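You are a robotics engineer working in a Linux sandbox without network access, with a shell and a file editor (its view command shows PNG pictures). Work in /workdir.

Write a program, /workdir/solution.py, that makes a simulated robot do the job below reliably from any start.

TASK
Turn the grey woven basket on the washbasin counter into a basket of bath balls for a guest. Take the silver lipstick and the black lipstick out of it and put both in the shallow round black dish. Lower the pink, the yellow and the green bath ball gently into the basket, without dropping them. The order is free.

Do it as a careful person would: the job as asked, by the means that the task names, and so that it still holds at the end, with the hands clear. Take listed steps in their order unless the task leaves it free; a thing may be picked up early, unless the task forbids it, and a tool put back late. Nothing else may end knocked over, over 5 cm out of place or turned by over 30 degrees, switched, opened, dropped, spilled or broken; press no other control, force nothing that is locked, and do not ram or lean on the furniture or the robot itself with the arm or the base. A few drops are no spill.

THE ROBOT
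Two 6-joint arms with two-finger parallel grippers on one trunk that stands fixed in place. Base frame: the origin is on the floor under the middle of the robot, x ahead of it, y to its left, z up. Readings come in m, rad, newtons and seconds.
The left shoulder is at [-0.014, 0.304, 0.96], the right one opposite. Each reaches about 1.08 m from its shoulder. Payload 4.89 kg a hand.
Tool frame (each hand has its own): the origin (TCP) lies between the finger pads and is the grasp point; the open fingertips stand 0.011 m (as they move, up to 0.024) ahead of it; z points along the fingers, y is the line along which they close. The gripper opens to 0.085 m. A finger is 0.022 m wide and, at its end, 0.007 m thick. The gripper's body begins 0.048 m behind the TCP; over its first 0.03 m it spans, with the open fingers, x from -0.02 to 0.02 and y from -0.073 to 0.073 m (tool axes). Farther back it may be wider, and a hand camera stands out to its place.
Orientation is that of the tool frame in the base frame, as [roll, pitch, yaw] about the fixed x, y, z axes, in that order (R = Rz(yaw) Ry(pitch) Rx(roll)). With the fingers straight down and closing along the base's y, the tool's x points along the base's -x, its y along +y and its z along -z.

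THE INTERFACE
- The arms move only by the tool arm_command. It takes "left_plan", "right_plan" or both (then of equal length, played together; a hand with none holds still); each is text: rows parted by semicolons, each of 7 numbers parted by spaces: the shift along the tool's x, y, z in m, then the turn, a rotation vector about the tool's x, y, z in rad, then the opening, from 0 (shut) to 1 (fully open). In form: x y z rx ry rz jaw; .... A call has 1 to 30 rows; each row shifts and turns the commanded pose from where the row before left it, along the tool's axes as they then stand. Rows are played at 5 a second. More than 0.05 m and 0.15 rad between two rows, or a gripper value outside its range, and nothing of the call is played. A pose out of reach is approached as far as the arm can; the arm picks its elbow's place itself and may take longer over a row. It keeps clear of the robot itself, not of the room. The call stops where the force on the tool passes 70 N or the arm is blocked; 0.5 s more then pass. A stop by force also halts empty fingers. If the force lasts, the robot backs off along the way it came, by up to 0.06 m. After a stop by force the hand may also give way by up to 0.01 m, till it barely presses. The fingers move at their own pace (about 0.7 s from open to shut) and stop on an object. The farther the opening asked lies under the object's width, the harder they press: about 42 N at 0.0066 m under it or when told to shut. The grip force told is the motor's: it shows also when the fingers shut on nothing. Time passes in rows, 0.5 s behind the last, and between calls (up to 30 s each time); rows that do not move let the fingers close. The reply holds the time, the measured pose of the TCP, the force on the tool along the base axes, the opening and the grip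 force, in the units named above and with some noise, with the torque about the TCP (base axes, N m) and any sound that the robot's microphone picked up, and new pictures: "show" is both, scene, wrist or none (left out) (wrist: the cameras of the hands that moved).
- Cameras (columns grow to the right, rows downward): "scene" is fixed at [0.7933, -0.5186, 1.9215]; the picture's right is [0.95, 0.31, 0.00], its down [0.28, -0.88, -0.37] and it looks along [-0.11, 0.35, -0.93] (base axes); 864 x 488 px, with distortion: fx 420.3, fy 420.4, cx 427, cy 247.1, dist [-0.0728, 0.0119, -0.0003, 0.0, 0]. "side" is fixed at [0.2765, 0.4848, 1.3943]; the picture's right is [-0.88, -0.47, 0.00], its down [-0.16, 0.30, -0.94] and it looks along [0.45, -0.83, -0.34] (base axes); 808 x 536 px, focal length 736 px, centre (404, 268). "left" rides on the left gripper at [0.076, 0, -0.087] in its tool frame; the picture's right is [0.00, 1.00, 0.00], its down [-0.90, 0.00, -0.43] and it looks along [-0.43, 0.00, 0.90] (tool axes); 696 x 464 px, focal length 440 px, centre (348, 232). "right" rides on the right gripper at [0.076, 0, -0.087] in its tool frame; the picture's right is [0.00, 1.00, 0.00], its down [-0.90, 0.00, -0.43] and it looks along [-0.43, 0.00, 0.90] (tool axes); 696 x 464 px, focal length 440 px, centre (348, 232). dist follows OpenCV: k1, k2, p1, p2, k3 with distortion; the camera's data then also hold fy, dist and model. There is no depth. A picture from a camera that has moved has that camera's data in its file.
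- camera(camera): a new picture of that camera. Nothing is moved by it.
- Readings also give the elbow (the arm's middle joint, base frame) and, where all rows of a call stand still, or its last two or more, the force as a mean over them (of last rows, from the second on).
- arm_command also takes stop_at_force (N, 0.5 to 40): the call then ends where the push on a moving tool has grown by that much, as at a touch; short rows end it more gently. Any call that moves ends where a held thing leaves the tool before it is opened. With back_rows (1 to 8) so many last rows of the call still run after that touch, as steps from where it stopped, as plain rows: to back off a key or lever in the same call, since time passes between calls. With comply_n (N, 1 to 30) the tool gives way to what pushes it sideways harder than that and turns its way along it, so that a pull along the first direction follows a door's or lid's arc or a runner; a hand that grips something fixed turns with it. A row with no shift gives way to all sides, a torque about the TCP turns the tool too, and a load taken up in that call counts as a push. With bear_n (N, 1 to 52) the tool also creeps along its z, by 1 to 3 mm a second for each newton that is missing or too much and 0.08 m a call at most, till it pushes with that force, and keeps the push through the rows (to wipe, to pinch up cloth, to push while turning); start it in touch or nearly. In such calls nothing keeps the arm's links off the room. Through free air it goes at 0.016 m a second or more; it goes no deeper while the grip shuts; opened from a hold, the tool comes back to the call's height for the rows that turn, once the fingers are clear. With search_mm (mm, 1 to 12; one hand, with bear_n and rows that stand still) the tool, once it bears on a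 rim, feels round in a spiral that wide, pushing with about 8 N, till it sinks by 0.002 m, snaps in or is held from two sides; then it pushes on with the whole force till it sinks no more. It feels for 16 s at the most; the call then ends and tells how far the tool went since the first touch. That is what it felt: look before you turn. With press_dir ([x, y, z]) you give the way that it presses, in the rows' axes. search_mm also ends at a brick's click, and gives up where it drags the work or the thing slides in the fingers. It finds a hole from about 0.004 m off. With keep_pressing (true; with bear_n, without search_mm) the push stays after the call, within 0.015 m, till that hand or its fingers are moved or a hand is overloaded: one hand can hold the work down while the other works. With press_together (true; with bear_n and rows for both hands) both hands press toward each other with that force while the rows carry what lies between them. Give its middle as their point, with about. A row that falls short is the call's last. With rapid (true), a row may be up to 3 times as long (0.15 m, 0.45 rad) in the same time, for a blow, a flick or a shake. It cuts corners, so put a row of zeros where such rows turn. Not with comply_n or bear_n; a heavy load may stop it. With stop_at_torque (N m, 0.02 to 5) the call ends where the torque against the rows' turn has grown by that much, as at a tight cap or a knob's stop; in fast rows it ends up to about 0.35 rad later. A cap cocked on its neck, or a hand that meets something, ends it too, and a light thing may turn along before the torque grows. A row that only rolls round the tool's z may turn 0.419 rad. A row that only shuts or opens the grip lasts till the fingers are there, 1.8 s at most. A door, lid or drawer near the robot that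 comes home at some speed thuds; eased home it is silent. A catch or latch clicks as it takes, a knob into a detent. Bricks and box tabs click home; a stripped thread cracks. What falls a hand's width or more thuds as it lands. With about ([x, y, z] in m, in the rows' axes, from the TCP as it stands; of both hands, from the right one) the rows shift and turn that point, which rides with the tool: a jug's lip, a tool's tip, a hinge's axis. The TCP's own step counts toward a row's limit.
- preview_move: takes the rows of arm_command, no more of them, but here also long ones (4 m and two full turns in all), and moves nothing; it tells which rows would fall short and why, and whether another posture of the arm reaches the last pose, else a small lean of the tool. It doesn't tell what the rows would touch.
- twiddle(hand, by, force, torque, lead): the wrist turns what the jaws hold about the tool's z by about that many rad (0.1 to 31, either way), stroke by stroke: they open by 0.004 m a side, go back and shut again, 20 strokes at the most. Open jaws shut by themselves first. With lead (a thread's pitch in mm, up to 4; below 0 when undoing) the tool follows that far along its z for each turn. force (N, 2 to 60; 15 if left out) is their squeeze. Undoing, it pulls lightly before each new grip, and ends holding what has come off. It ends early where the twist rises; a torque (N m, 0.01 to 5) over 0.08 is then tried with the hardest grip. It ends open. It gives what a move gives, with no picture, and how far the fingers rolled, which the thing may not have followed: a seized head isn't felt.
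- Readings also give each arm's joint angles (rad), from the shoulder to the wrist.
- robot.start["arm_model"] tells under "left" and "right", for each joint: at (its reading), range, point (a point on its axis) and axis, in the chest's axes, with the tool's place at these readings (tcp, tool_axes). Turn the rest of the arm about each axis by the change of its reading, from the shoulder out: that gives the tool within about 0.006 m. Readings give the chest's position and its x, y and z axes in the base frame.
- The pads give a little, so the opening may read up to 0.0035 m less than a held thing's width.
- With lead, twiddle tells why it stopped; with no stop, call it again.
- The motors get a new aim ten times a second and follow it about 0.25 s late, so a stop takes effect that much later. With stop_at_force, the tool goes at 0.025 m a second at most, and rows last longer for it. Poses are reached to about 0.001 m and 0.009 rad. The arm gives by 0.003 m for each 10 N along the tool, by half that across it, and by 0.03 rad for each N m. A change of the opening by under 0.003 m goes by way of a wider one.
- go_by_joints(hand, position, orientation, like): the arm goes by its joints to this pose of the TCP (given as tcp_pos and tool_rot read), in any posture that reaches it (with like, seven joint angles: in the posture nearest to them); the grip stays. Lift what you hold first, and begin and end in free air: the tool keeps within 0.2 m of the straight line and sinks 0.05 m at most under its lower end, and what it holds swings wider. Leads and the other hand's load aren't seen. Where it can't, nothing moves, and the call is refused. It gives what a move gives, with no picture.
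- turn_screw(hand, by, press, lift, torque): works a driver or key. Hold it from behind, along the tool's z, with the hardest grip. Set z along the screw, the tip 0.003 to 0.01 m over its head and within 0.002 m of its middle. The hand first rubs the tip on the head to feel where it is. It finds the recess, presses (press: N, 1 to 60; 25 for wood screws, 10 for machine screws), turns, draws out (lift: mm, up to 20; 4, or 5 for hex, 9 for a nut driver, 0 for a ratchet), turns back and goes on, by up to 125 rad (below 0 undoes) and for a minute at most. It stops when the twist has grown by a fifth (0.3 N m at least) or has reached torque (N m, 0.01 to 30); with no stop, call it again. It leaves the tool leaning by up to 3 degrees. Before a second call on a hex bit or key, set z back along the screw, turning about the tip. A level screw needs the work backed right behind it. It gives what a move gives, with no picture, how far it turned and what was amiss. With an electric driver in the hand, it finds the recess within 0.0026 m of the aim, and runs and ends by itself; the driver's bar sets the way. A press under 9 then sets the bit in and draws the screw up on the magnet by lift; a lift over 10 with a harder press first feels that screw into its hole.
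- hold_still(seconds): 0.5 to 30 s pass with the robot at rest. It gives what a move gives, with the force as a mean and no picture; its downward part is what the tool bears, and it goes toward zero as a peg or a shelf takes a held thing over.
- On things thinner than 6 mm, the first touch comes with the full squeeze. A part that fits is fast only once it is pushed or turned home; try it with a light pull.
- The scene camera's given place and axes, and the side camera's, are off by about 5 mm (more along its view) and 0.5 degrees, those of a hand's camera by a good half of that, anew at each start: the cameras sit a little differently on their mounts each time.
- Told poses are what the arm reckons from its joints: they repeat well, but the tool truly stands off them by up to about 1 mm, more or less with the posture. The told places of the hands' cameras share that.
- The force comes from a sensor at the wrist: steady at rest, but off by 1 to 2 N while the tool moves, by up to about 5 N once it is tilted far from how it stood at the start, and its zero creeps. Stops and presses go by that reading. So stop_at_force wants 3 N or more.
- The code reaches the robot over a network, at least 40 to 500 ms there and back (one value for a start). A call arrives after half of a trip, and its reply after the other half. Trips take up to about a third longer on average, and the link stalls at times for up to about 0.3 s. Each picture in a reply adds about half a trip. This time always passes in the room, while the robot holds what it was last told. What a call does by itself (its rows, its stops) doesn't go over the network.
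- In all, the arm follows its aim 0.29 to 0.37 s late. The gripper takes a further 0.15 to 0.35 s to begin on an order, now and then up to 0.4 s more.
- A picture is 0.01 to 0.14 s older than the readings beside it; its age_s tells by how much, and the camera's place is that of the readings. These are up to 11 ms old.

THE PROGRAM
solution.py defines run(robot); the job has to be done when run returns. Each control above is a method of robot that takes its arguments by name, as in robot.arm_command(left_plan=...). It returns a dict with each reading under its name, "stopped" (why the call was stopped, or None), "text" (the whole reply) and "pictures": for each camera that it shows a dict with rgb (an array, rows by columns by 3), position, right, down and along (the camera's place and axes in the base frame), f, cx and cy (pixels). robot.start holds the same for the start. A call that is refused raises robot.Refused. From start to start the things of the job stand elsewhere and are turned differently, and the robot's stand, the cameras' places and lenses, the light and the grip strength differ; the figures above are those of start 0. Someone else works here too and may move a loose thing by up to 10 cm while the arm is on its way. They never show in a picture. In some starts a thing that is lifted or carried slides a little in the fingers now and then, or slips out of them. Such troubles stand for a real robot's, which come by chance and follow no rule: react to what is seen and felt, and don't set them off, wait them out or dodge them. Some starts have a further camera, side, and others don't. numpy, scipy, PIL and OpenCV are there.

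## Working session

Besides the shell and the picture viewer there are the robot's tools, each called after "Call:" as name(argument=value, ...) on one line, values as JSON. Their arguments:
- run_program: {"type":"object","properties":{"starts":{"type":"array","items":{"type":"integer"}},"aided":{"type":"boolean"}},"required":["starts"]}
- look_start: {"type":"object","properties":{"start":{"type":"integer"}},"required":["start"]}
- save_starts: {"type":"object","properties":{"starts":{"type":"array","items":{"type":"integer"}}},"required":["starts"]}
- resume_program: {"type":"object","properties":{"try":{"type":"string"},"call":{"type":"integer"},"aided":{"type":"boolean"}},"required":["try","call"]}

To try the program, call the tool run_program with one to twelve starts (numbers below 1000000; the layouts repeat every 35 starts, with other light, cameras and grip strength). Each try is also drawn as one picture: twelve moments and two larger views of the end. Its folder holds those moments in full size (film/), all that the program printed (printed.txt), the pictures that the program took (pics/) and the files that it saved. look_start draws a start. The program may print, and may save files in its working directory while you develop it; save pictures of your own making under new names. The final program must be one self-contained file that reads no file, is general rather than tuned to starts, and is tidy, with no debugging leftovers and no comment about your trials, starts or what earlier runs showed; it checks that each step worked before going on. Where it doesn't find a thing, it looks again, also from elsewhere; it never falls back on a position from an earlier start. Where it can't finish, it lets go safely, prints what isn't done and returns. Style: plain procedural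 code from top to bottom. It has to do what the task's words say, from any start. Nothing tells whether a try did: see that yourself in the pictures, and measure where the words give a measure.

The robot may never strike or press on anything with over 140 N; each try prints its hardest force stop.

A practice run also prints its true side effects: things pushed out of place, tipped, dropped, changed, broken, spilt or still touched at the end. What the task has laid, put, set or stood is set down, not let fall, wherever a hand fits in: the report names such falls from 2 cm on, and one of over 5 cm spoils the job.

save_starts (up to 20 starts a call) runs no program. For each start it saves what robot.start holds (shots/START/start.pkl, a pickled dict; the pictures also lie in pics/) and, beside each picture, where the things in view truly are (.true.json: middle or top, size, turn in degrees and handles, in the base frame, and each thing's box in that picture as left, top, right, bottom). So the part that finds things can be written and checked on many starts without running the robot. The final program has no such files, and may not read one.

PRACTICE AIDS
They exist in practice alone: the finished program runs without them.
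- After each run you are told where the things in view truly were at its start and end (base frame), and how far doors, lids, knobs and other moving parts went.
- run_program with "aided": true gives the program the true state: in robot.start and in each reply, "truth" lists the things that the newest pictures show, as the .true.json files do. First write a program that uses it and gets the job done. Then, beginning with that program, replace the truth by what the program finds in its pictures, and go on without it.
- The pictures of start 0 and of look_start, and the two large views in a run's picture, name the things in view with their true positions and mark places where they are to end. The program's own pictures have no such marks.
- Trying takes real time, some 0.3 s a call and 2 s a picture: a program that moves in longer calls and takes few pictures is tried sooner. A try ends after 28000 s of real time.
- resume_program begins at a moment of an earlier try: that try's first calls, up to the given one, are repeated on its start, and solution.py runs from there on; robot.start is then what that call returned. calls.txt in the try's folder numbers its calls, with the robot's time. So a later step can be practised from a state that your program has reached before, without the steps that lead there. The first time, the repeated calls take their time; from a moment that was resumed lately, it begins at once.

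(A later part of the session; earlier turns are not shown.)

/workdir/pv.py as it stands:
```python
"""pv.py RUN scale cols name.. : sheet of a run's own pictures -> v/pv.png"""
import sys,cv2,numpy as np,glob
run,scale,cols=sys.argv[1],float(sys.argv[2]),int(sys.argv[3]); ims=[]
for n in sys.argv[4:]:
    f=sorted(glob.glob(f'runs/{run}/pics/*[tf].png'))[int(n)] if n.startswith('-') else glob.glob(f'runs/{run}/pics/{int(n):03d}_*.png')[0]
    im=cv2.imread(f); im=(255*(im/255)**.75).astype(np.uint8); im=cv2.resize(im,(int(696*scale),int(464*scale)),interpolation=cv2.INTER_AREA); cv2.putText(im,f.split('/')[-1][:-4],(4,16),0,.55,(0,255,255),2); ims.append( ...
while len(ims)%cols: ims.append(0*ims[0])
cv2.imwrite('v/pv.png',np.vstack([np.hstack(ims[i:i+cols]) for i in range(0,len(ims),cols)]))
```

View /workdir/v/pv_2133.png

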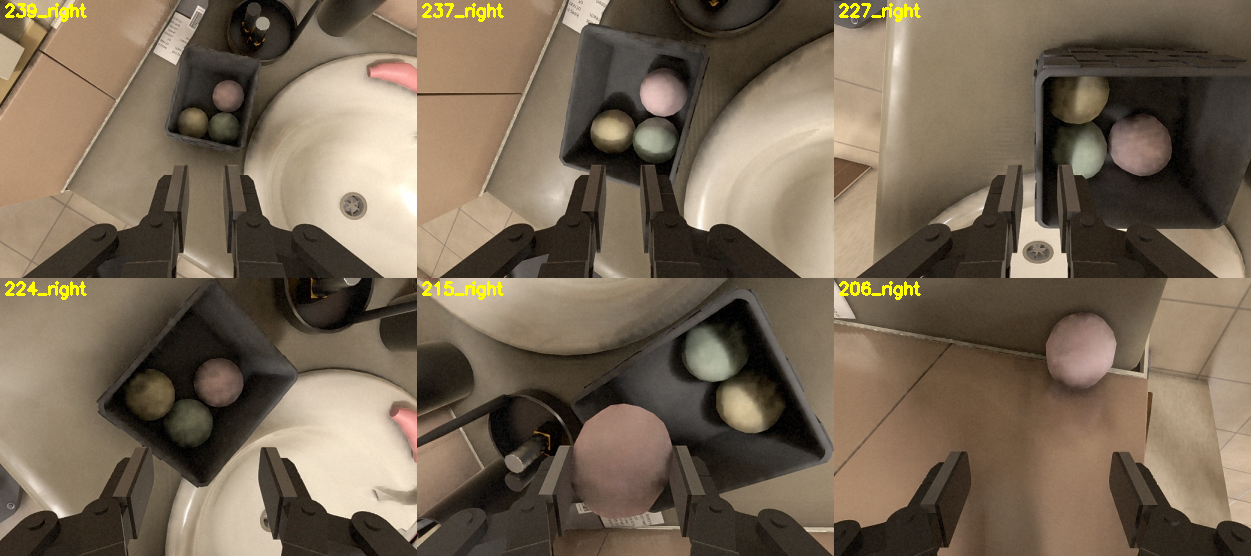

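```bash
cd /workdir && sed -n 1000,1440p solution.py
```

```text
    return choice(hand, places, turns, np.minimum(wide, narrow), hover=EMPTY_HOVER, opening=opening)


def stick_grasp(job, hand, stick, lean):
    """The best grasp of a lipstick with a given lean about the line along which the fingers close."""
    axis = unit(stick[1] - stick[0])
    if stands(stick):
        heading, side_lean, behind, aside = combinations(headings(48), [0], [0.011, 0.008], [0, -0.004, 0.004]).T
        grip = stick[1] - behind[:, None] * axis
        cost = 150 * (0.011 - behind) + 100 * np.abs(aside)
    else:
        heading, side_lean, along, aside = combinations(
            np.arctan2(axis[1], axis[0]) + headings(2), np.arange(-4, 5) * 0.1, np.arange(-3, 4) * 0.008, [0]).T
        behind = 0.007 - 0.011 * abs(np.sin(lean)) - 0.018 * np.abs(side_lean)
        grip = stick.mean(0) + along[:, None] * axis
        cost = 60 * np.abs(along) + 4 * np.abs(side_lean) + np.where(behind > -0.0025, 0, np.inf)
    turns = hand_turns(np.c_[heading, side_lean, np.full(len(heading), lean)])
    places = grip - aside[:, None] * turns[:, :, 0] - (tip_ahead(2 * STICK_RADIUS) - behind)[:, None] * turns[:, :, 2]
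    grasp = best_grasp(job, hand, stick, places, turns, cost + 2 * abs(lean), STICK_OPENINGS, STICK_HOVER, 0.005)
    grasp.load = stick_load(stick, grasp.place, grasp.turn)
    return grasp


def set_down_pose(job, hand, load, up, spots, floor, spot_cost=0.0):
    """The best pose at which to set a held thing down on one of the spots; up, in tool axes, is to point upward."""
    spot_cost = np.full(len(spots), spot_cost)
    for post in job.posts:
        spot_cost = spot_cost + 15 * np.maximum(0.06 - apart(spots, post), 0)
    for stick in job.sticks:
        if stick is not load.source:
            spot_cost = spot_cost + 40 * np.maximum(0.04 - apart(spots, stick.mean(0)), 0)
    heading, spot = combinations(headings(36), np.arange(len(spots))).T
    spot = spot.astype(int)
    turns = (Rotation.from_euler("z", heading[:, None]) * Rotation.align_vectors([UP], [up])[0]).as_matrix()
    lowest = np.min(load.spheres[:, :3] @ up - load.spheres[:, 3])
    places = at_height(spots[spot] - (turns @ load.spheres[:, :3].mean(0))[:, :2], floor - lowest)
    opening = load.width + 0.009
    cost = rate(job, hand, places + 0.004 * UP, turns, opening, load.carry, 0.008, load.source, load.spheres)
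    return choice(hand, places, turns, cost + spot_cost[spot], hover=load.carry, opening=opening)


def plan_stick_place(job, hand, load):
    """In the dish if this grip allows it, else in the middle of the basket, where another grip can be taken."""
    if not stands(load.source):
        axis = unit(load.ends[1] - load.ends[0])
        ups = unit(combinations([-0.45, 0, 0.45], [-0.3, 0, 0.3], [-1]))
        poses = [set_down_pose(job, hand, load, up, job.dish + 0.012 * ring(8), DISH_FLOOR_Z, 3 * abs(up @ axis))
                 for up in ups if abs(up @ axis) < 0.5]
        return min(poses, key=lambda pose: pose.cost)
    poses = [set_down_pose(job, hand, load, load.up, job.dish + 0.021 * ring(12), DISH_FLOOR_Z)]
    if poses[0].cost > 4 and apart(load.source.mean(0), job.basket) > 0.022:
        spots = to_base(job.basket, combinations([-0.016, 0, 0.016], [-0.006, 0, 0.006]))
        poses.append(set_down_pose(job, hand, load, load.up, spots, FLOOR_Z, 5 + 30 * apart(spots, job.basket)))
    return min(poses, key=lambda pose: pose.cost)


def stick_plans(job, sticks):
    """The more promising grasps of these lipsticks, each with the cost of setting it down added."""
    leans = np.radians([0, -10, 10, -18, 18, -26, 26, -32, 32, -38, 38, -44, 44, -50, 50])
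    grasps = [stick_grasp(job, hand, stick, lean) for stick in sticks for hand in job.arms for lean in leans]
    complete = []
    for grasp in sorted(grasps, key=lambda option: option.cost):
        if grasp.cost < min([np.inf] + [option.cost - 0.4 for option in complete]):
            grasp.cost += plan_stick_place(job, grasp.hand, grasp.load).cost
            complete.append(grasp)
    return complete


def plan_stick(job):
    """The grasp of a lipstick that is easiest both to make and to take to the dish."""
    return cheapest(stick_plans(job, sticks_to_move(job)), "take a lipstick")


@lru_cache(maxsize=None)
def release_turns():
    """Hand orientations, in the basket's axes, among which a ball's release is chosen."""
    return hand_turns(combinations(headings(60), np.radians([-30, -24, -18, -12, -6, 0, 6, 12, 18, 24, 30]),
                                   np.radians([-36, -24, -12, 0, 12, 24, 36])))


def in_steps(lifts):
    return np.clip(np.ceil(lifts / LIFT_STEP), 0, 255).astype(np.uint8)


@lru_cache(maxsize=None)
def wall_lifts():
    """How far over the floor a held ball must stay for the fingers to open, by orientation and spot."""
    points = placed(-release_turns() @ held_centre(), release_turns(), finger_points(RELEASE_OPENING))
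    over_rim = in_steps(RIM_Z + 0.001 - FLOOR_Z - BALL_MIDDLE - points[:, :, 2:])
    walls = []
    for axis, spots in enumerate(SPOTS):
        outside = np.abs(points[:, :, axis, None] + spots.astype(np.float32)) > BASKET_INNER[axis] - 0.001
        fits = np.abs(spots) + BALL_RADIUS < BASKET_INNER[axis] - 0.001
        walls.append(np.where(fits, np.max(outside * over_rim, 1), 255))
    return np.maximum(walls[0][:, :, None], walls[1][:, None, :])


@lru_cache(maxsize=None)
def neighbour_lifts():
    """The lift that another ball forces, by orientation and by the offset between the two spots."""
    turns, fingers = release_turns(), finger_points(RELEASE_OPENING)
    x, y = (np.r_[spots + spots[0], spots[1:] + spots[-1]].astype(np.float32) for spots in SPOTS)
    lifts = np.tile(np.sqrt(np.maximum(0.0505 ** 2 - x[:, None] ** 2 - y ** 2, 0)), (len(turns), 1, 1))
    tips = fingers[(fingers[:, 2] > 0.012) | (np.abs(fingers[:, 2] - 0.002) < 0.002)]
    for point in placed(-turns @ held_centre(), turns, tips).transpose(1, 2, 0)[..., None, None]:
        square = (0.026 ** 2 - (point[0] + x[:, None]) ** 2) - (point[1] + y) ** 2
        np.maximum(lifts, (square > 0) * (np.sqrt(np.abs(square)) - point[2]), out=lifts)
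    return in_steps(lifts)


def held_centre():
    return (tip_ahead(2 * BALL_RADIUS) - BALL_GRIP) * UP


def next_to(lifts, beside, spot):
    """The lifts once a further ball lies at a spot."""
    _, columns, rows = lifts.shape
    i, j = (int(np.argmin(np.abs(spots + value))) for spots, value in zip(SPOTS, spot))
    return np.maximum(lifts, beside[:, i:i + columns, j:j + rows])


def lift_cost(lifts):
    return (lifts * np.float32(LIFT_STEP / 0.006)) ** 2


def release_options(job, hand):
    """The hand orientations that can be used at the basket where it stands, with their lifts.

    Those that leave the ball high up are taken only where there are few others.
    """
    lowest = wall_lifts().min((1, 2)) * LIFT_STEP
    turns, kept = Rotation.from_euler("z", job.basket[2]).as_matrix() @ release_turns(), []
    for rows in (np.flatnonzero(lowest < 0.022), np.flatnonzero((lowest >= 0.022) & (lowest < 0.036))):
        if not kept or 0 < len(kept[0]) < 100:
            trial = SimpleNamespace(hand=hand, turns=turns[rows], lifts=wall_lifts()[rows])
            kept.append(rows[np.isfinite(rate_releases(job, trial, lift_cost(trial.lifts) + off_middle())[2])])
    rows = np.concatenate(kept) if len(kept[0]) else [np.argmax(lowest)]
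    return SimpleNamespace(hand=hand, turns=turns[rows], lifts=wall_lifts()[rows], beside=neighbour_lifts()[rows],
                           low_ones=len(kept[0]))


def off_middle():
    return (30 * np.hypot(SPOTS[0][:, None], SPOTS[1])).astype(np.float32)


def rate_releases(job, options, spot_cost, most=None):
    """For each orientation, or the most promising, at its cheapest spot: the tool's place, the lift, the cost."""
    rows = np.arange(len(spot_cost))
    i, j = np.unravel_index(spot_cost.reshape(len(rows), -1).argmin(1), spot_cost.shape[1:])
    lift, cost = options.lifts[rows, i, j] * LIFT_STEP, np.full(len(rows), np.inf)
    balls = at_height(to_base(job.basket, np.c_[SPOTS[0][i], SPOTS[1][j]]), FLOOR_Z + BALL_MIDDLE + lift)
    places = balls - options.turns @ held_centre()
    rows = np.argsort(spot_cost[rows, i, j])[:most]
    cost[rows] = spot_cost[rows, i[rows], j[rows]] + rate(
        job, options.hand, places[rows], options.turns[rows], RELEASE_OPENING, BALL_HOVER, 0.003, skip=job.basket)
    return places, lift, cost


def can_push(spots, corner, other):
    """Whether a ball at a spot has a free way to a corner past another ball, and room for the fingers behind it."""
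    way = corner - spots
    along = np.clip(np.sum((other - spots) * way, -1) / np.sum(way ** 2, -1), 0, 1)
    fingers = spots - (BALL_RADIUS + 0.011) * unit(way)
    free = (apart(spots + along[..., None] * way, other) > 0.047) & (apart(fingers, other) > 0.04)
    return free & np.all(np.abs(fingers) < BASKET_INNER - 0.016, -1)


def spot_costs(options, taken):
    """Lifts and costs for the next ball, given the spots taken; the second ball leaves room for the third."""
    lifts = options.lifts
    for spot in taken:
        lifts = next_to(lifts, options.beside, spot)
    cost = lift_cost(lifts) + off_middle() * (len(taken) == 0)
    if len(taken) == 1:
        lowest = lifts.min(0)
        after = np.full(lowest.shape, lift_cost(255))
        for corner in CORNER_SPOTS:
            pushable = can_push(combinations(*SPOTS), corner, taken[0]).reshape(after.shape)
            after[pushable] = np.minimum(after[pushable], lift_cost(next_to(lifts, options.beside, corner).min()) + 4)
        useful = np.argsort(lifts.min((1, 2)))[:600]
        some, beside = lifts[useful], options.beside[useful]
        for i, j in zip(*np.unravel_index(np.argsort(lowest, axis=None)[:200], lowest.shape)):
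            after[i, j] = min(after[i, j], lift_cost(next_to(some, beside, (SPOTS[0][i], SPOTS[1][j])).min()))
        cost += after
    return lifts, cost


def spots_taken(job, without=None):
    return [to_local(job.basket, ball) for ball in job.balls.values() if in_basket(job, ball) and ball is not without]


def basket_place(job, hand, up=-UP):
    """The best pose at which to let go of a ball; up, in tool axes, is the way that its top faces."""
    options = release_options(job, hand)
    options.lifts, cost = spot_costs(options, spots_taken(job))
    cost += 2 * np.arccos(options.turns[:, 2] @ up * 0.9999)[:, None, None]
    places, lift, cost = rate_releases(job, options, cost, 150)
    pose = choice(hand, places, options.turns, cost, hover=BALL_HOVER, opening=RELEASE_OPENING)
    pose.lift = lift[np.argmin(cost)]
    ball, roomy = pose.place + pose.turn @ held_centre(), BASKET_INNER - BALL_RADIUS - 0.007
    pose.entry = at_height(to_base(job.basket, np.clip(to_local(job.basket, ball), -roomy, roomy)) - ball[:2], 0)
    return pose


def ball_grasp(job, hand, ball, up=None):
    """The best grasp of a bath ball, with the way up near the given one in tool axes; leans far only if it must."""
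    for count, step, most in ((24, 12, 36), (48, 6, 60)):
        side_leans, leans = np.arange(-24, 25, min(step, 8)), np.arange(-most, most + 1, step)
        turns = hand_turns(combinations(headings(count), np.radians(side_leans), np.radians(leans)))
        tipping = 2 * np.arccos(turns[:, 2] @ (-UP if up is None else up) * 0.9999)
        places = ball - turns @ held_centre()
        grasp = best_grasp(job, hand, ball, places, turns, tipping, BALL_OPENINGS, BALL_HOVER, 0.008)
        if np.isfinite(grasp.cost):
            break
    return grasp


def plan_ball(job):
    """The grasp of a bath ball that is easiest, leaning much as the hand will have to lean in the basket."""
    grasps = []
    for hand in sorted(job.arms, key=lambda name: name != job.hand):
        if any(grasp.cost < 5 for grasp in grasps):
            break
        release = basket_place(job, hand)
        for colour in balls_to_move(job) if np.isfinite(release.cost) else ():
            grasp = ball_grasp(job, hand, job.balls[colour], release.turn[2])
            grasp.cost += (apart(grasp.place, job.aim[hand][0]) > 0.04) + 100 * max(release.lift - 0.012, 0)
            grasp.load = ball_load(colour, job.balls[colour], grasp.turn[2])
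            grasps.append(grasp)
    return cheapest(grasps, "take a bath ball")


def push_pose(job, hand, ball, goal, cramped):
    """The best way to slide a ball in the basket to a goal with a side or the back of the shut fingers."""
    way, leans = unit(goal - ball), np.radians(np.arange(-42, 43, 6) if cramped else np.arange(-32, 33, 8))
    askews, heights = (np.arange(-2, 3) * 0.3, [0.005, 0.011]) if cramped else ([0, -0.3, 0.3], [-0.002, 0.005])
    quarter, askew, side_lean, lean, high = combinations(range(4), askews, leans, leans, heights).T
    facing = Rotation.from_euler("z", quarter[:, None] * np.pi / 2).as_matrix()
    turns = hand_turns(np.c_[np.arctan2(way[1], way[0]) + askew, side_lean, lean]) @ facing
    contact = facing[:, 0] * (BALL_RADIUS + np.array([0.011, 0.011, 0])) + np.outer(tip_ahead(0) + high, UP)
    places = ball - np.einsum("nij,nj->ni", turns, contact) - 0.003 * way
    shift = goal - ball + 0.003 * way
    cost = 2 * np.abs(lean) + np.abs(side_lean) + 2 * np.abs(askew) + 150 * np.maximum(high, 0) + 0.5 * (quarter % 2)
    for share in (0, 1):
        rows = np.isfinite(cost)
        cost[rows] += rate(job, hand, places[rows] + share * shift, turns[rows], 0.0, EMPTY_HOVER, 0.004, skip=ball)
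    return choice(hand, places, turns, cost, ball=ball, shift=shift, hover=EMPTY_HOVER, opening=0.0)


def plan_push(job):
    """A push of a ball into a corner that lets the next balls be lowered further, or None if none is worth it."""
    if not spots_taken(job):
        return None
    options = max((release_options(job, hand) for hand in job.arms), key=lambda option: option.low_ones)
    present = spot_costs(options, spots_taken(job))[1].min()
    goals = []
    for ball in job.balls.values():
        spot, others = to_local(job.basket, ball), spots_taken(job, ball)
        for corner in CORNER_SPOTS if in_basket(job, ball) else ():
            if apart(corner, spot) > 0.004 and all(can_push(spot, corner, other) for other in others):
                forecast = spot_costs(options, others + [corner])[1].min()
                if forecast < present - 2.5:
                    goals.append((ball, at_height(to_base(job.basket, corner), ball[2]), forecast))
    best = None
    for cramped in (False, True):
        for ball, goal, forecast in sorted(goals, key=lambda each: each[2]):
            for hand in job.arms if forecast + 5 * cramped < (best.cost - 3 if best else np.inf) else ():
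                push = push_pose(job, hand, ball, goal, cramped)
                push.cost += forecast
                if push.cost < (best.cost if best else present + 5):
                    best = push
    return best


def with_basket_shifted(job, shift):
    """What the counter would be like with the basket shifted, leaving out what is in it."""
    balls = {colour: job.balls[colour] for colour in balls_to_move(job)}
    sticks = [stick for stick in job.sticks if not in_basket(job, stick.mean(0))]
    return SimpleNamespace(**{**vars(job), "basket": job.basket + shift, "balls": balls, "sticks": sticks})


def freedom(job, shift):
    """The logarithm of the number of ways in which a hand could let a ball go low in the shifted basket."""
    count = max(release_options(with_basket_shifted(job, shift), hand).low_ones for hand in job.arms)
    return np.log(np.clip(count, 1, ROOMY))


def can_slide(job, shift):
    """Whether the basket's way is free, and it then leaves room to take the balls."""
    after = with_basket_shifted(job, shift)
    frames = np.linspace(job.basket, after.basket, 6)
    walls = at_height(moved_by(frames, rim_outline(BASKET_WALL, 12))[:, :, 0], COUNTER_Z + 0.015)
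    gaps = [thing_gap(after, walls, after.basket), room_gap(job, walls),
            to_local(job.counter, walls)[..., 0] + COUNTER_SIZE[0] - 0.01]
    gaps = np.min(gaps + [apart(walls, ball) - BALL_RADIUS - 0.01 for ball in after.balls.values()], 0)
    return np.all(gaps[1:] > np.minimum(gaps[0] - 0.001, 0.003))


def within_reach(job):
    """How many of the things that are still to be moved, and are outside the basket, can be grasped."""
    balls = [any(np.isfinite(ball_grasp(job, hand, job.balls[colour]).cost) for hand in job.arms)
             for colour in balls_to_move(job)]
    sticks = [any(np.isfinite(grasp.cost) for grasp in stick_plans(job, [stick]))
              for stick in sticks_to_move(job) if not in_basket(job, stick.mean(0))]
    return sum(balls + sticks)


def rim_grasp(job, shift):
    """The best grasp of the basket's wall with which to shift it."""
    quarter, flip, along, lean = combinations(range(4), [0, 2], [-0.03, 0, 0.03], np.radians(range(-40, 41, 10))).T
    facing = job.basket[2] + quarter * np.pi / 2
    turns = hand_turns(np.c_[facing + (flip + 1) * np.pi / 2, 0 * lean, lean])
    grips = to_base((*job.basket[:2], facing), np.c_[BASKET_INNER[quarter.astype(int) % 2] + BASKET_WALL / 2, along])
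    places = at_height(grips, RIM_Z - 0.014) - tip_ahead(BASKET_WALL) * turns[:, :, 2]
    cost = 2 * np.abs(lean) + 20 * np.abs(along) + (0 if can_slide(job, shift) else np.inf)
    grasps = []
    for hand in job.arms:
        total = cost + rate(job, hand, places, turns, RIM_OPENING, EMPTY_HOVER, 0.005)
        total += rate(with_basket_shifted(job, shift), hand, places + shift, turns, RIM_OPENING, EMPTY_HOVER, 0.005)
        grasps.append(choice(hand, places, turns, total, hover=EMPTY_HOVER, opening=RIM_OPENING))
    return min(grasps, key=lambda grasp: grasp.cost)


def out_of_place(job, basket):
    """How far a frame of the basket is from where it first stood."""
    return apart(basket, job.stations[0]) if job.stations else 0.0


def plan_shift(job):
    """A shift of the basket out of a cramped or far place, or None if none is needed or worth it."""
    best, most = None, freedom(job, np.zeros(3)) + 0.1
    shifts = combinations(np.arange(-6, 7) * 0.012, np.arange(-6, 7) * 0.012, [0])
    for shift in sorted(shifts, key=np.linalg.norm):
        effort = 6 * np.linalg.norm(shift) + 0.1 * (out_of_place(job, job.basket + shift) > SMALL_SHIFT - 0.01)
        if np.log(ROOMY) - effort > most and can_slide(job, shift):
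            merit = freedom(job, shift) - effort
            if (merit > most and np.isfinite(rim_grasp(job, shift).cost)
                    and within_reach(with_basket_shifted(job, shift)) >= within_reach(job)):
                best, most = shift, merit
    return best


def plan_clearing(job):
    """A shift of the basket that frees a thing which is hemmed in by it, or None."""
    now = within_reach(job)
    outside = len(balls_to_move(job)) + sum(not in_basket(job, stick.mean(0)) for stick in sticks_to_move(job))
    if now == outside:
        return None
    for shift in at_height([size * way for size in (0.025, 0.04, 0.06) for way in ring(16)], 0):
        if can_slide(job, shift) and np.isfinite(rim_grasp(job, shift).cost):
            if within_reach(with_basket_shifted(job, shift)) > now:
                return shift
    return None


def basket_displaced(job):
    return job.basket is not None and out_of_place(job, job.basket) > SMALL_SHIFT


def plan_return(job):
    """A shift of a displaced basket back to where it first stood, else to an earlier place on its way, or None."""
    for share in (1, 0.6) if basket_displaced(job) and job.slides < 10 else ():
        for station in job.stations:
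            shift = at_height(share * (station - job.basket), 0)
            if np.linalg.norm(shift) > 0.012 and np.isfinite(rim_grasp(job, shift).cost):
                return shift
    return None


# ---------------------------------------------------------------- the job

def sticks_to_move(job):
    return [stick for stick in job.sticks if not in_dish(job, stick.mean(0))]


def balls_to_move(job):
    return [colour for colour, ball in job.balls.items() if not in_basket(job, ball)]


def look_at(job, target, distance):
    """Take a hand camera to a clear pose over the target, a new one each time, and look."""
    turns = hand_turns(combinations(headings(24), np.radians([-15, 0, 15]), np.radians([-30, -15, 0, 15, 30])))
    sight = turns @ unit(np.array([-0.33, 0.0, 0.94]))
    cameras = target - distance * sight
    places = cameras - turns @ CAMERA_PLACE
    cost = 3 * np.arccos(-sight[:, 2]) + sum(np.linalg.norm(cameras - view, axis=-1) < 0.06 for view in job.views)
    views = []
    for hand in [job.hand] if job.load else job.arms:
        slack, gap = clearance(job, hand, places, turns, job.width[hand], load=job.load.spheres if job.load else ())
        slack[gap <= 0.02] = -1
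        views.append(choice(hand, places, turns, cost + strain(job, hand, places, turns, slack)))
    view = cheapest(views, "look from")
    job.views = job.views[-3:] + [view.place + view.turn @ CAMERA_PLACE]
    take_over(job, view.hand)
    travel(job, view.place, view.turn)
    look(job)


def missing(job):
    """Names of the things whose place is not known."""
    held = job.load.colour or "lipstick" if job.load else None
    names = [name for name in ("basket", "dish") if getattr(job, name) is None]
    names += [colour + " bath ball" for colour in COLOURS if colour not in job.balls and colour != held]
    return names + ["lipstick"] * (2 - len(job.sticks) - (held == "lipstick"))


def post_unsure(job):
    return job.dish is not None and np.ptp(job.posts, axis=0).max() > 0.015


def survey(job):
    """Look over the counter, from more and more places while something is missing or unsure."""
    job.surveying = True
    for number, (u, v, distance) in enumerate(SURVEY_POINTS):
        look_at(job, at_height(to_base(job.counter, (u, v)), COUNTER_Z), distance)
        if job.basket is not None and "lipstick" in missing(job):
            look_at(job, at_height(job.basket, RIM_Z), 0.16 if number % 2 else 0.22)
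        if job.dish is not None and ("lipstick" in missing(job) or post_unsure(job)):
            look_at(job, at_height(job.dish, COUNTER_Z + POST_HEIGHT / 2), 0.24)
        if not (missing(job) or job.doubt or post_unsure(job)):
            break
    job.surveying, job.unfound = False, len(missing(job))


def hover_over(job, plan, pose=None):
    """Go over the planned pose, look and plan anew, until the new plan is for the spot that was looked at.

    Returns that pose, or None if the look shows that there is nothing to do.
    """
    pose, before = pose or plan(), None
    for _ in range(5):
        if pose is None:
            return None
        take_over(job, pose.hand)
        if not job.load and job.width[job.hand] != pose.opening:
            set_opening(job, pose.opening)
        travel(job, at_height(pose.place + pose.entry, pose.hover), pose.turn)
        if before and pose.hand == before.hand and apart(pose.place, before.place) < 0.02:
            return pose
        look(job)
        if job.basket is None or job.dish is None:
```

```bash
cd /workdir && python - <<'E'
import cv2,numpy as np
def g(f,box):
    im=cv2.imread(f)[box[1]:box[3],box[0]:box[2]]
    im=(255*(im/255)**.5).astype(np.uint8)
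    return cv2.resize(im,(560,480),interpolation=cv2.INTER_CUBIC)
cv2.imwrite('v/zoom_2133.png',np.hstack([g('runs/025_start2133/pics/239_right.png',(360,0,500,120)),g('runs/025_start2133/pics/215_right.png',(70,170,280,350))]))
E
python pv.py 025_start2128 0.45 4 58 64 68 78 82 88 92 101 106 109 113 115 120 123 127 130 132 136 141 145 && cp v/pv.png v/pv_2128.png; sed -n 1487,1666p solution.py
```

```text
def let_go(job, opening):
    """Open the hand, note where the thing was left, and draw the hand up."""
    place, turn = job.aim[job.hand]
    if job.load.colour:
        job.balls[job.load.colour] = at_height(place + turn @ job.load.spheres[0, :3], FLOOR_Z + BALL_MIDDLE)
    else:
        job.sticks.append(place + job.load.ends @ turn.T)
    job.load = None
    set_opening(job, opening)
    rise(job, EMPTY_HOVER)


def put_stick(job):
    """Lower the lipstick until it touches, and let go only if that is at the height planned."""
    pose = hover_over(job, lambda: cheapest([plan_stick_place(job, job.hand, job.load)], "set the lipstick down"))
    dish = job.dish
    touched = move(job, pose.place + 0.02 * UP, step=0.005, touch=4)
    if not touched:
        look(job)
        if job.dish is None or apart(job.dish, dish) > 0.008:
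            raise Setback("the dish has moved")
        touched = move(job, pose.place - (0.01 + 0.008 * len(job.failed_poses)) * UP, step=0.002, touch=3)
    if not touched or job.aim[job.hand][0][2] > pose.place[2] + 0.018:
        raise Setback("the lipstick did not come to rest where it should")
    let_go(job, pose.opening)
    look(job)


def put_ball(job):
    """Lower the ball into the basket as far as the fingers fit, and let go only if it is near the floor."""
    pose = hover_over(job, lambda: cheapest([basket_place(job, job.hand, job.load.up)], "lower the ball"))
    to_rim = RIM_Z - FLOOR_Z - BALL_MIDDLE - pose.lift
    depth = 0.004 if pose.lift < 0.002 else 0.001
    way = [pose.place + max(to_rim - 0.03, 0.004) * UP, pose.place - depth * UP]
    if pose.entry.any():
        way.insert(0, pose.place + pose.entry + max(to_rim - 0.006, 0.008) * UP)
    lift = lower(job, *way) + pose.lift - depth
    if lift > min(max(0.015, pose.lift + 0.004) + 0.003 * len(job.failed_poses), 0.046):
        raise Setback("the ball could not be lowered nearer than %.0f mm to the basket's floor" % (1000 * lift))
    let_go(job, pose.opening)
    look_at(job, at_height(job.basket, RIM_Z), 0.2)


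def make_room(job, push):
    """Push a ball in the basket toward a corner, and look where it has come to lie."""
    job.pushes += 1
    push = hover_over(job, lambda: plan_push(job), push)
    if push is None:
        return
    if lower(job, push.place + 0.004 * UP, push.place) > 0.002:
        raise Setback("the fingers met something in the basket")
    move(job, push.place + push.shift, step=0.003, touch=7)
    push.ball += job.aim[job.hand][0] - push.place - 0.003 * unit(push.shift)
    move(job, job.aim[job.hand][0] - 0.002 * unit(push.shift))
    rise(job, push.hover)
    look_at(job, at_height(job.basket, RIM_Z), 0.2)


def shift_basket(job, shift):
    """Slide the basket by its wall. Its stations are noted, so that it can be taken back the same way."""
    job.slides += 1
    grasp = hover_over(job, lambda: cheapest([rim_grasp(job, shift)], "slide the basket"))
    if lower(job, grasp.place + 0.004 * UP, grasp.place) > 0.002:
        raise Setback("the fingers met something at the basket's wall")
    if set_opening(job, 0.0) > 0.001:
        move(job, grasp.place + shift + 0.001 * UP, step=0.003, touch=12)
    made = at_height(job.aim[job.hand][0] - grasp.place, 0)
    for thing in [*job.sticks, *job.balls.values()]:
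        thing += made * np.all(in_basket(job, thing))
    stations, job.basket = job.stations or [job.basket], job.basket + made
    earlier = np.flatnonzero(apart(stations, job.basket) < 0.008)
    job.stations = stations[:earlier[0] + 1] if len(earlier) else stations + [job.basket]
    set_opening(job, grasp.opening)
    rise(job, grasp.hover)
    look_at(job, at_height(job.basket, RIM_Z), 0.22)


def next_step(job):
    """Do what comes next, going by what was last seen. Tells whether there was anything to do."""
    balls_first = len(job.failed_poses) > 3 and balls_to_move(job) and not sticks_in_basket(job)
    if job.surveying or len(missing(job)) > job.unfound:
        survey(job)
    elif job.basket is None or job.dish is None:
        raise Setback("the basket or the dish is not to be seen")
    elif job.load:
        (put_ball if job.load.colour else put_stick)(job)
    elif len(job.failed_poses) > 1 and job.slides < 5 and (shift := plan_clearing(job)) is not None:
        shift_basket(job, shift)
    elif balls_to_move(job) and job.slides < 4 and (shift := plan_shift(job)) is not None:
        shift_basket(job, shift)
    elif sticks_to_move(job) and not balls_first:
        pick_up(job, plan_stick)
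    elif balls_to_move(job) and job.pushes < 8 and (push := plan_push(job)):
        make_room(job, push)
    elif balls_to_move(job):
        pick_up(job, plan_ball)
    elif (shift := plan_return(job)) is not None:
        shift_basket(job, shift)
    else:
        survey(job)
        return bool(sticks_to_move(job) or balls_to_move(job)) or plan_return(job) is not None
    return True


def recover(job, setback):
    """After a setback: find out whether the load is still held, and draw the hand up."""
    print("Setback:", setback)
    job.failed_poses.append(job.goal or job.aim[job.hand])
    job.surveying = True
    job.reading = job.robot.hold_still(seconds=1.0)
    if job.load and not holding(job):
        job.load = None
    try:
        rise(job, job.load.carry if job.load else EMPTY_HOVER)
    except Setback as further:
        print("Setback:", further)


def begin(robot):
    start = robot.start
    arms = {hand: read_arm(start, hand) for hand in ("right", "left")}
    arms = {hand: arm for hand, arm in arms.items() if starts_as_modelled(start, hand, arm)}
    home = {hand: measured_pose(start, hand) for hand in arms}
    resting = {"right": resting_spheres(start, "left"), "left": resting_spheres(start, "right")}
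    return SimpleNamespace(
        robot=robot, reading=start, hand=next(iter(arms), None), arms=arms, home=home, aim=dict(home), goal=None,
        resting=resting, width=dict.fromkeys(arms, FULL_OPENING), load=None, failed_poses=[], pushes=0, slides=0,
        mountings={}, whites={hand: [] for hand in arms}, views=[], surveying=True, unfound=0, counter=None,
        doubt=0.025, basket=None, stations=[], dish=None, posts=[], post_votes=None, balls={}, sticks=[], sightings=[])


def set_aside(job):
    """Put what is held down on a free part of the counter."""
    spots = to_base(job.counter, combinations(np.arange(-0.48, -0.2, 0.04), np.arange(-0.32, -0.05, 0.04)))
    pose = cheapest([set_down_pose(job, job.hand, job.load, job.load.up, spots, COUNTER_Z)], "set the load aside")
    travel(job, at_height(pose.place, pose.hover), pose.turn)
    lower(job, pose.place + 0.01 * UP, pose.place - 0.008 * UP)
    let_go(job, pose.opening)


def finish(job):
    """Leave the hands empty and clear of the counter, and say what is not done."""
    for attempt in range(4):
        try:
            if job.load:
                set_aside(job)
            while attempt < 2 and (shift := plan_return(job)) is not None:
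                shift_basket(job, shift)
            travel(job, *job.home[job.hand])
            break
        except Setback as setback:
            recover(job, setback)
    undone = ["the %s was not found" % name for name in missing(job)]
    undone += ["a lipstick is not in the dish" for _ in sticks_to_move(job)]
    undone += ["the %s bath ball is not in the basket" % colour for colour in balls_to_move(job)]
    undone += ["the basket is not back in its place"] * bool(basket_displaced(job))
    undone += ["the hand still holds something"] * bool(job.load)
    if undone:
        print("Not done:", "; ".join(undone))
    else:
        print("Done: the lipsticks are in the dish, the balls in the basket.")


def run(robot):
    job = begin(robot)
    first_look(job)
    if job.counter is None or not job.arms:
        reason = "no camera shows the washbasin counter" if job.arms else "neither arm starts in a usable posture"
        print("Not done: %s, so nothing was moved." % reason)
        return
    for _ in range(60):
        held = job.load
        try:
            if len(job.failed_poses) > 7 or not next_step(job):
                break
            if held and not job.load:
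                job.failed_poses = []
        except Setback as setback:
            recover(job, setback)
    finish(job)
```

View /workdir/v/zoom_2133.png

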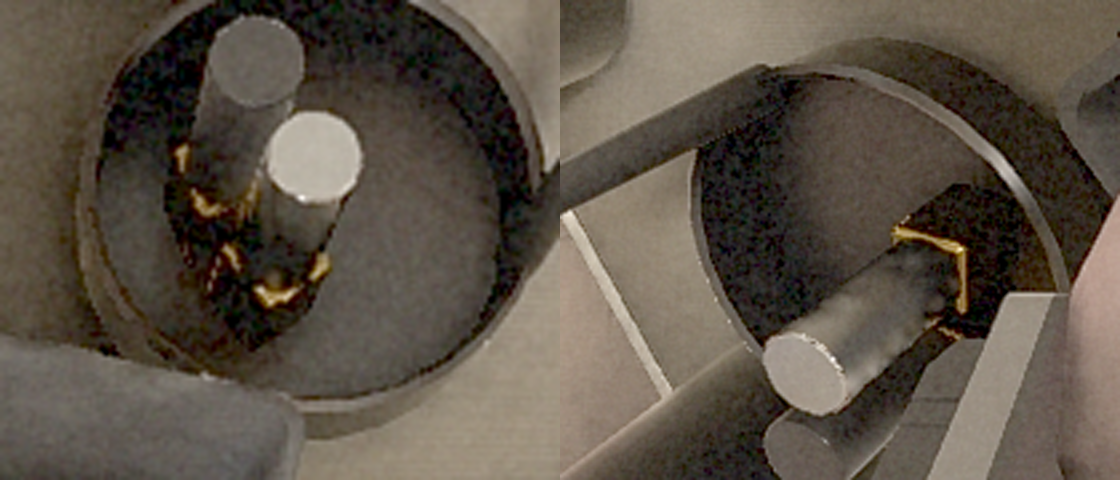

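View /workdir/v/pv_2128.png

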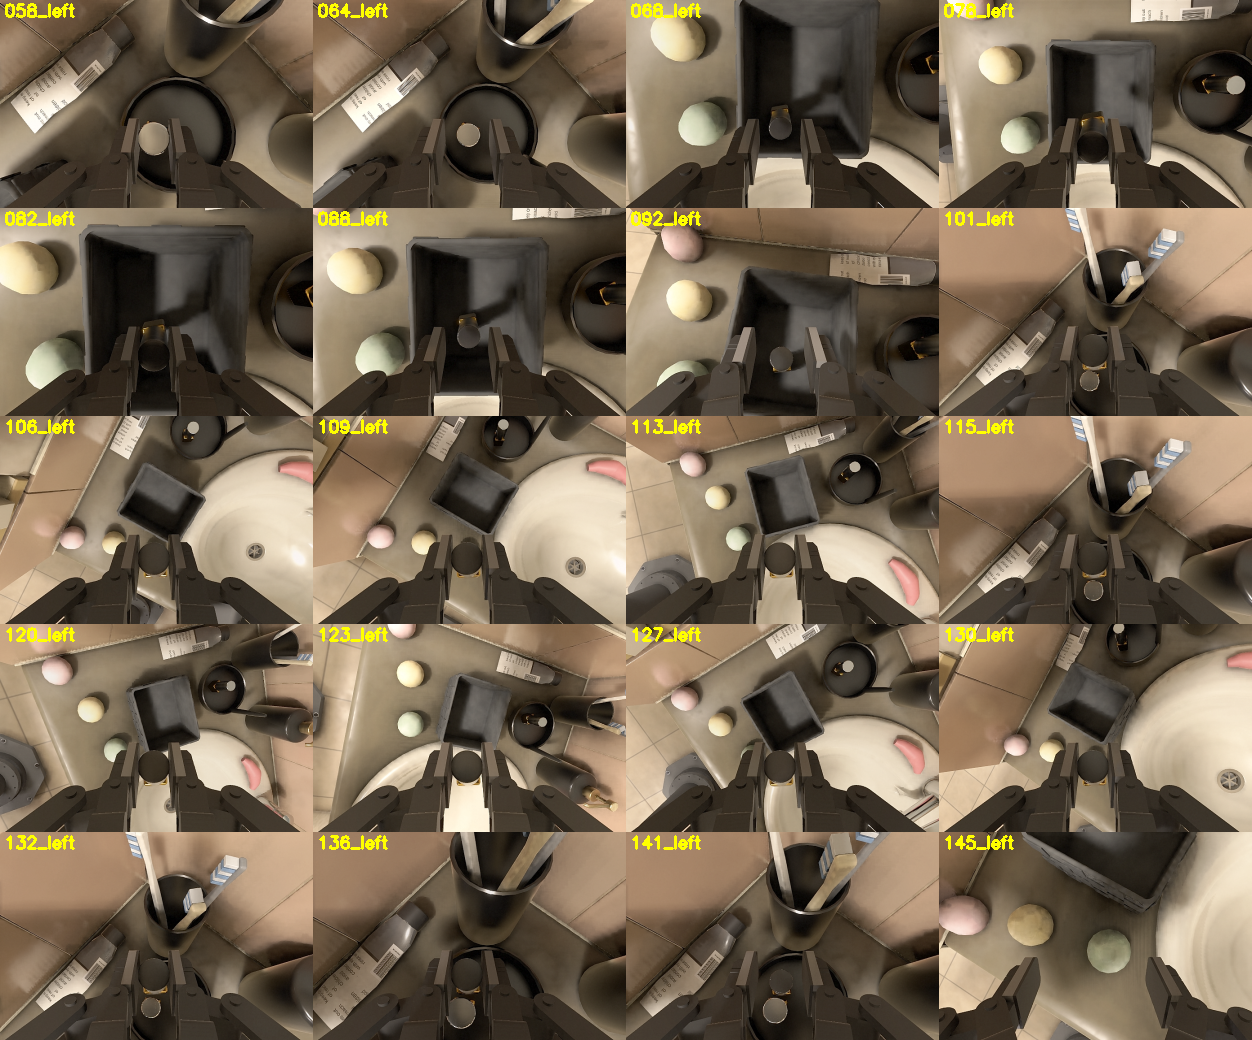

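```bash
cd /workdir; cat rp.py; cat src/z_log.py; cat build.sh
```

```text
"""rp.py RUN:i:j.. : redo single logged looks from their logged state; overlay -> v/p.png (truth balls in white)"""
import sys, pickle, time, glob, os, lk, tl
exec(''.join(open(f'src/{f}.py').read() for f in 'a_head b1_match b2_shapes b3_see c_robot d_plan e_task'.split()))
np.set_printoptions(precision=1,suppress=True,linewidth=190)
src=open('replay.py').read(); exec(src[src.index('def draw'):src.index('def replay')])
def redo(l):
    job=SimpleNamespace(**pickle.loads(l['state'])); job.reading=l['reading']
    job.robot=SimpleNamespace(camera=lambda camera:dict(pictures={camera:l['picture']}))
    for k,v in DEFAULTS.items():
        if not hasattr(job,k): setattr(job,k,v)
    look(job); return job
DEFAULTS=dict(failed_poses=[],sightings=[],stations=[],goal=None)
if __name__=='__main__':
    ims=[]
    for a in sys.argv[1:]:
        run,*show=a.split(':'); L=lk.looks(os.path.basename(run))
        for i in map(int,show):
            l=L[i]; st=pickle.loads(l['state']); S=pickle.load(open(f'runs/{os.path.basename(run)}/start.pkl','rb')); st['mountings']={l['camera']:camera_mounting(S,l['camera'])}; l['state']=pickle.dumps(st); job=redo(l); im=overlay(job,l); v=read_view(l['picture'],job.mountings[l['camera']])
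            for t in tl.get(l['truth'] or [],'bath fizzer'): draw(im,v,ball_outlines(v,np.array(t['centre'])[None]-[0,0,.0015]),(255,255,255))
            cv2.putText(im,'%s %d'%(run,i),(4,16),0,.5,(255,255,0),1); ims.append(im)
    lk.sheet(ims,'v/p.png',2)


import pickle, time, builtins
def print(*a):
    t=' '.join(str(x) for x in a)
    with open('log.txt','a') as f: f.write(t+'\n')
    if FAKE or t.startswith(('Setback','Done','Not done')): builtins.print(t)
class Logged:
    def __init__(s, robot): s.r=robot; s.start=robot.start; s.Refused=robot.Refused; s.n=0; s.log=[]; s.job=None; s.t0=time.process_time()
    def note(s,name,r,kw):
        s.n+=1; j=s.job; h=j.hand if j else 'right'
        if name=='camera':
            p=r['pictures'][kw['camera']]; q=dict(p); q['rgb']=cv2.imencode('.png',p['rgb'])[1]
            s.log.append(dict(call=s.n,camera=kw['camera'],picture=q,truth=r.get('truth'),reading={k:v for k,v in j.reading.items() if k not in('pictures','truth')},
                 state=pickle.dumps({k:getattr(j,k) for k in vars(j) if k not in('robot','reading')})))
            if not FAKE: pickle.dump(s.log,open('looks.pkl','wb'))
            print('#%d camera %s'%(s.n,kw['camera'])); return r
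        extra=[l for l in r['text'].split('\n') if not l.startswith(('left_','right_','chest','clock','right joints','left joints'))]
        if VERBOSE or extra: print('#%d t%.1f cpu%.0f'%(s.n,r['clock'],time.process_time()-s.t0),name[:4],h[0],np.round(r[h+'_tcp_pos'],4).tolist(),np.degrees(r[h+'_tool_rot']).round().tolist(),'F',r[h+'_contact_force'],'w',r[h+'_opening'],[e[:110] for e in extra] or '')
        return r
    def arm_command(s,**kw): return s.note('arm',s.r.arm_command(**kw),kw)
    def hold_still(s,**kw): return s.note('hold',s.r.hold_still(**kw),kw)
    def camera(s,**kw): return s.note('camera',s.r.camera(**kw),kw)
VERBOSE=True; FAKE=False
_begin=begin
def begin(robot):
    w=Logged(robot); job=_begin(w); w.job=job
    if not FAKE: pickle.dump(robot.start,open('start.pkl','wb'))
    return job
def _trace(name):
    f=globals()[name]
    def g(job,*a,**k):
        t=time.process_time()
        if name not in PLANS: print('==',name,*[getattr(x,'__name__','') for x in a])
        r=f(job,*a,**k)
        if name in PLANS and r is not None:
            ang=np.degrees(Rotation.from_matrix(r.turn).as_euler('ZXY' )); b=job.basket
            lean=np.degrees(np.arccos(-r.turn[2,2]*.999999))
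            print('   ',name,r.hand,r.place.round(4),'lean %.0f cost %.2f'%(lean,r.cost),'lift %.1f'%(r.lift*1000) if hasattr(r,'lift') else '','fc %.1f'%r.forecast if hasattr(r,'forecast') else '','%.1fs'%(time.process_time()-t))
        return r
    g.__name__=name; globals()[name]=g
_ps=plan_shift
def plan_shift(job):
    t=time.process_time(); g=_ps(job); print('    freedom %d'%np.exp(freedom(job,np.zeros(3))+1e-9),'' if g is None else 'shift %s -> %d'%(to_local((0,0,job.counter[2]),g).round(3),np.exp(freedom(job,g)+1e-9)),'%.0fs'%(time.process_time()-t)); return g
PLANS=('plan_stick','plan_ball','plan_push','basket_place')
for _n in PLANS+('survey','pick_up','put_stick','put_ball','make_room','shift_basket','recover'): _trace(_n)
_look=look
def look(job):
    t=time.process_time(); _look(job); T=job.robot.log[-1]['truth'] or []; msg=[]
    place=job.aim[job.hand][0]
    for x in T:
        n=x.get('name',x.get('kind','')); c=np.array(x.get('centre',[0,0,0]))
        if 'woven basket' in n and job.basket is not None: msg.append('bk %.0f'%(1e3*apart(job.basket,c)))
        if 'ring dish' in n and job.dish is not None: msg.append('di %.0f'%(1e3*apart(job.dish,c)))
        if 'fizzer' in n and not (job.load and np.linalg.norm(c-place)<.04): msg.append('b %.0f'%min([999]+[1e3*apart(o,c) for o in job.balls.values()]))
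        if 'lipstick' in n and not (job.load and np.linalg.norm(c-place)<.06): msg.append('s %.0f'%min([999]+[1e3*apart(o.mean(0),c) for o in job.sticks]))
    print('    saw[%d]'%(len(job.robot.log)-1),' '.join(msg),'posts',len(job.posts),'MISSING %s'%missing(job) if missing(job) else '','doubt' if job.doubt else '','%.1fs'%(time.process_time()-t))
#!/bin/bash
# build.sh final | log | aided
cd /workdir/src
case "$1" in
 aided) cat a_head.py c_robot.py d_plan.py e_task.py z_table.py z_aided.py z_log.py;;
 log) cat a_head.py b1_match.py b2_shapes.py b3_see.py c_robot.py d_plan.py e_task.py z_log.py;;
 drop) cat a_head.py b1_match.py b2_shapes.py b3_see.py c_robot.py d_plan.py e_task.py z_log.py z_drop.py;;
 *) cat a_head.py b1_match.py b2_shapes.py b3_see.py c_robot.py d_plan.py e_task.py;;
esac > ../${2:-solution.py}
```

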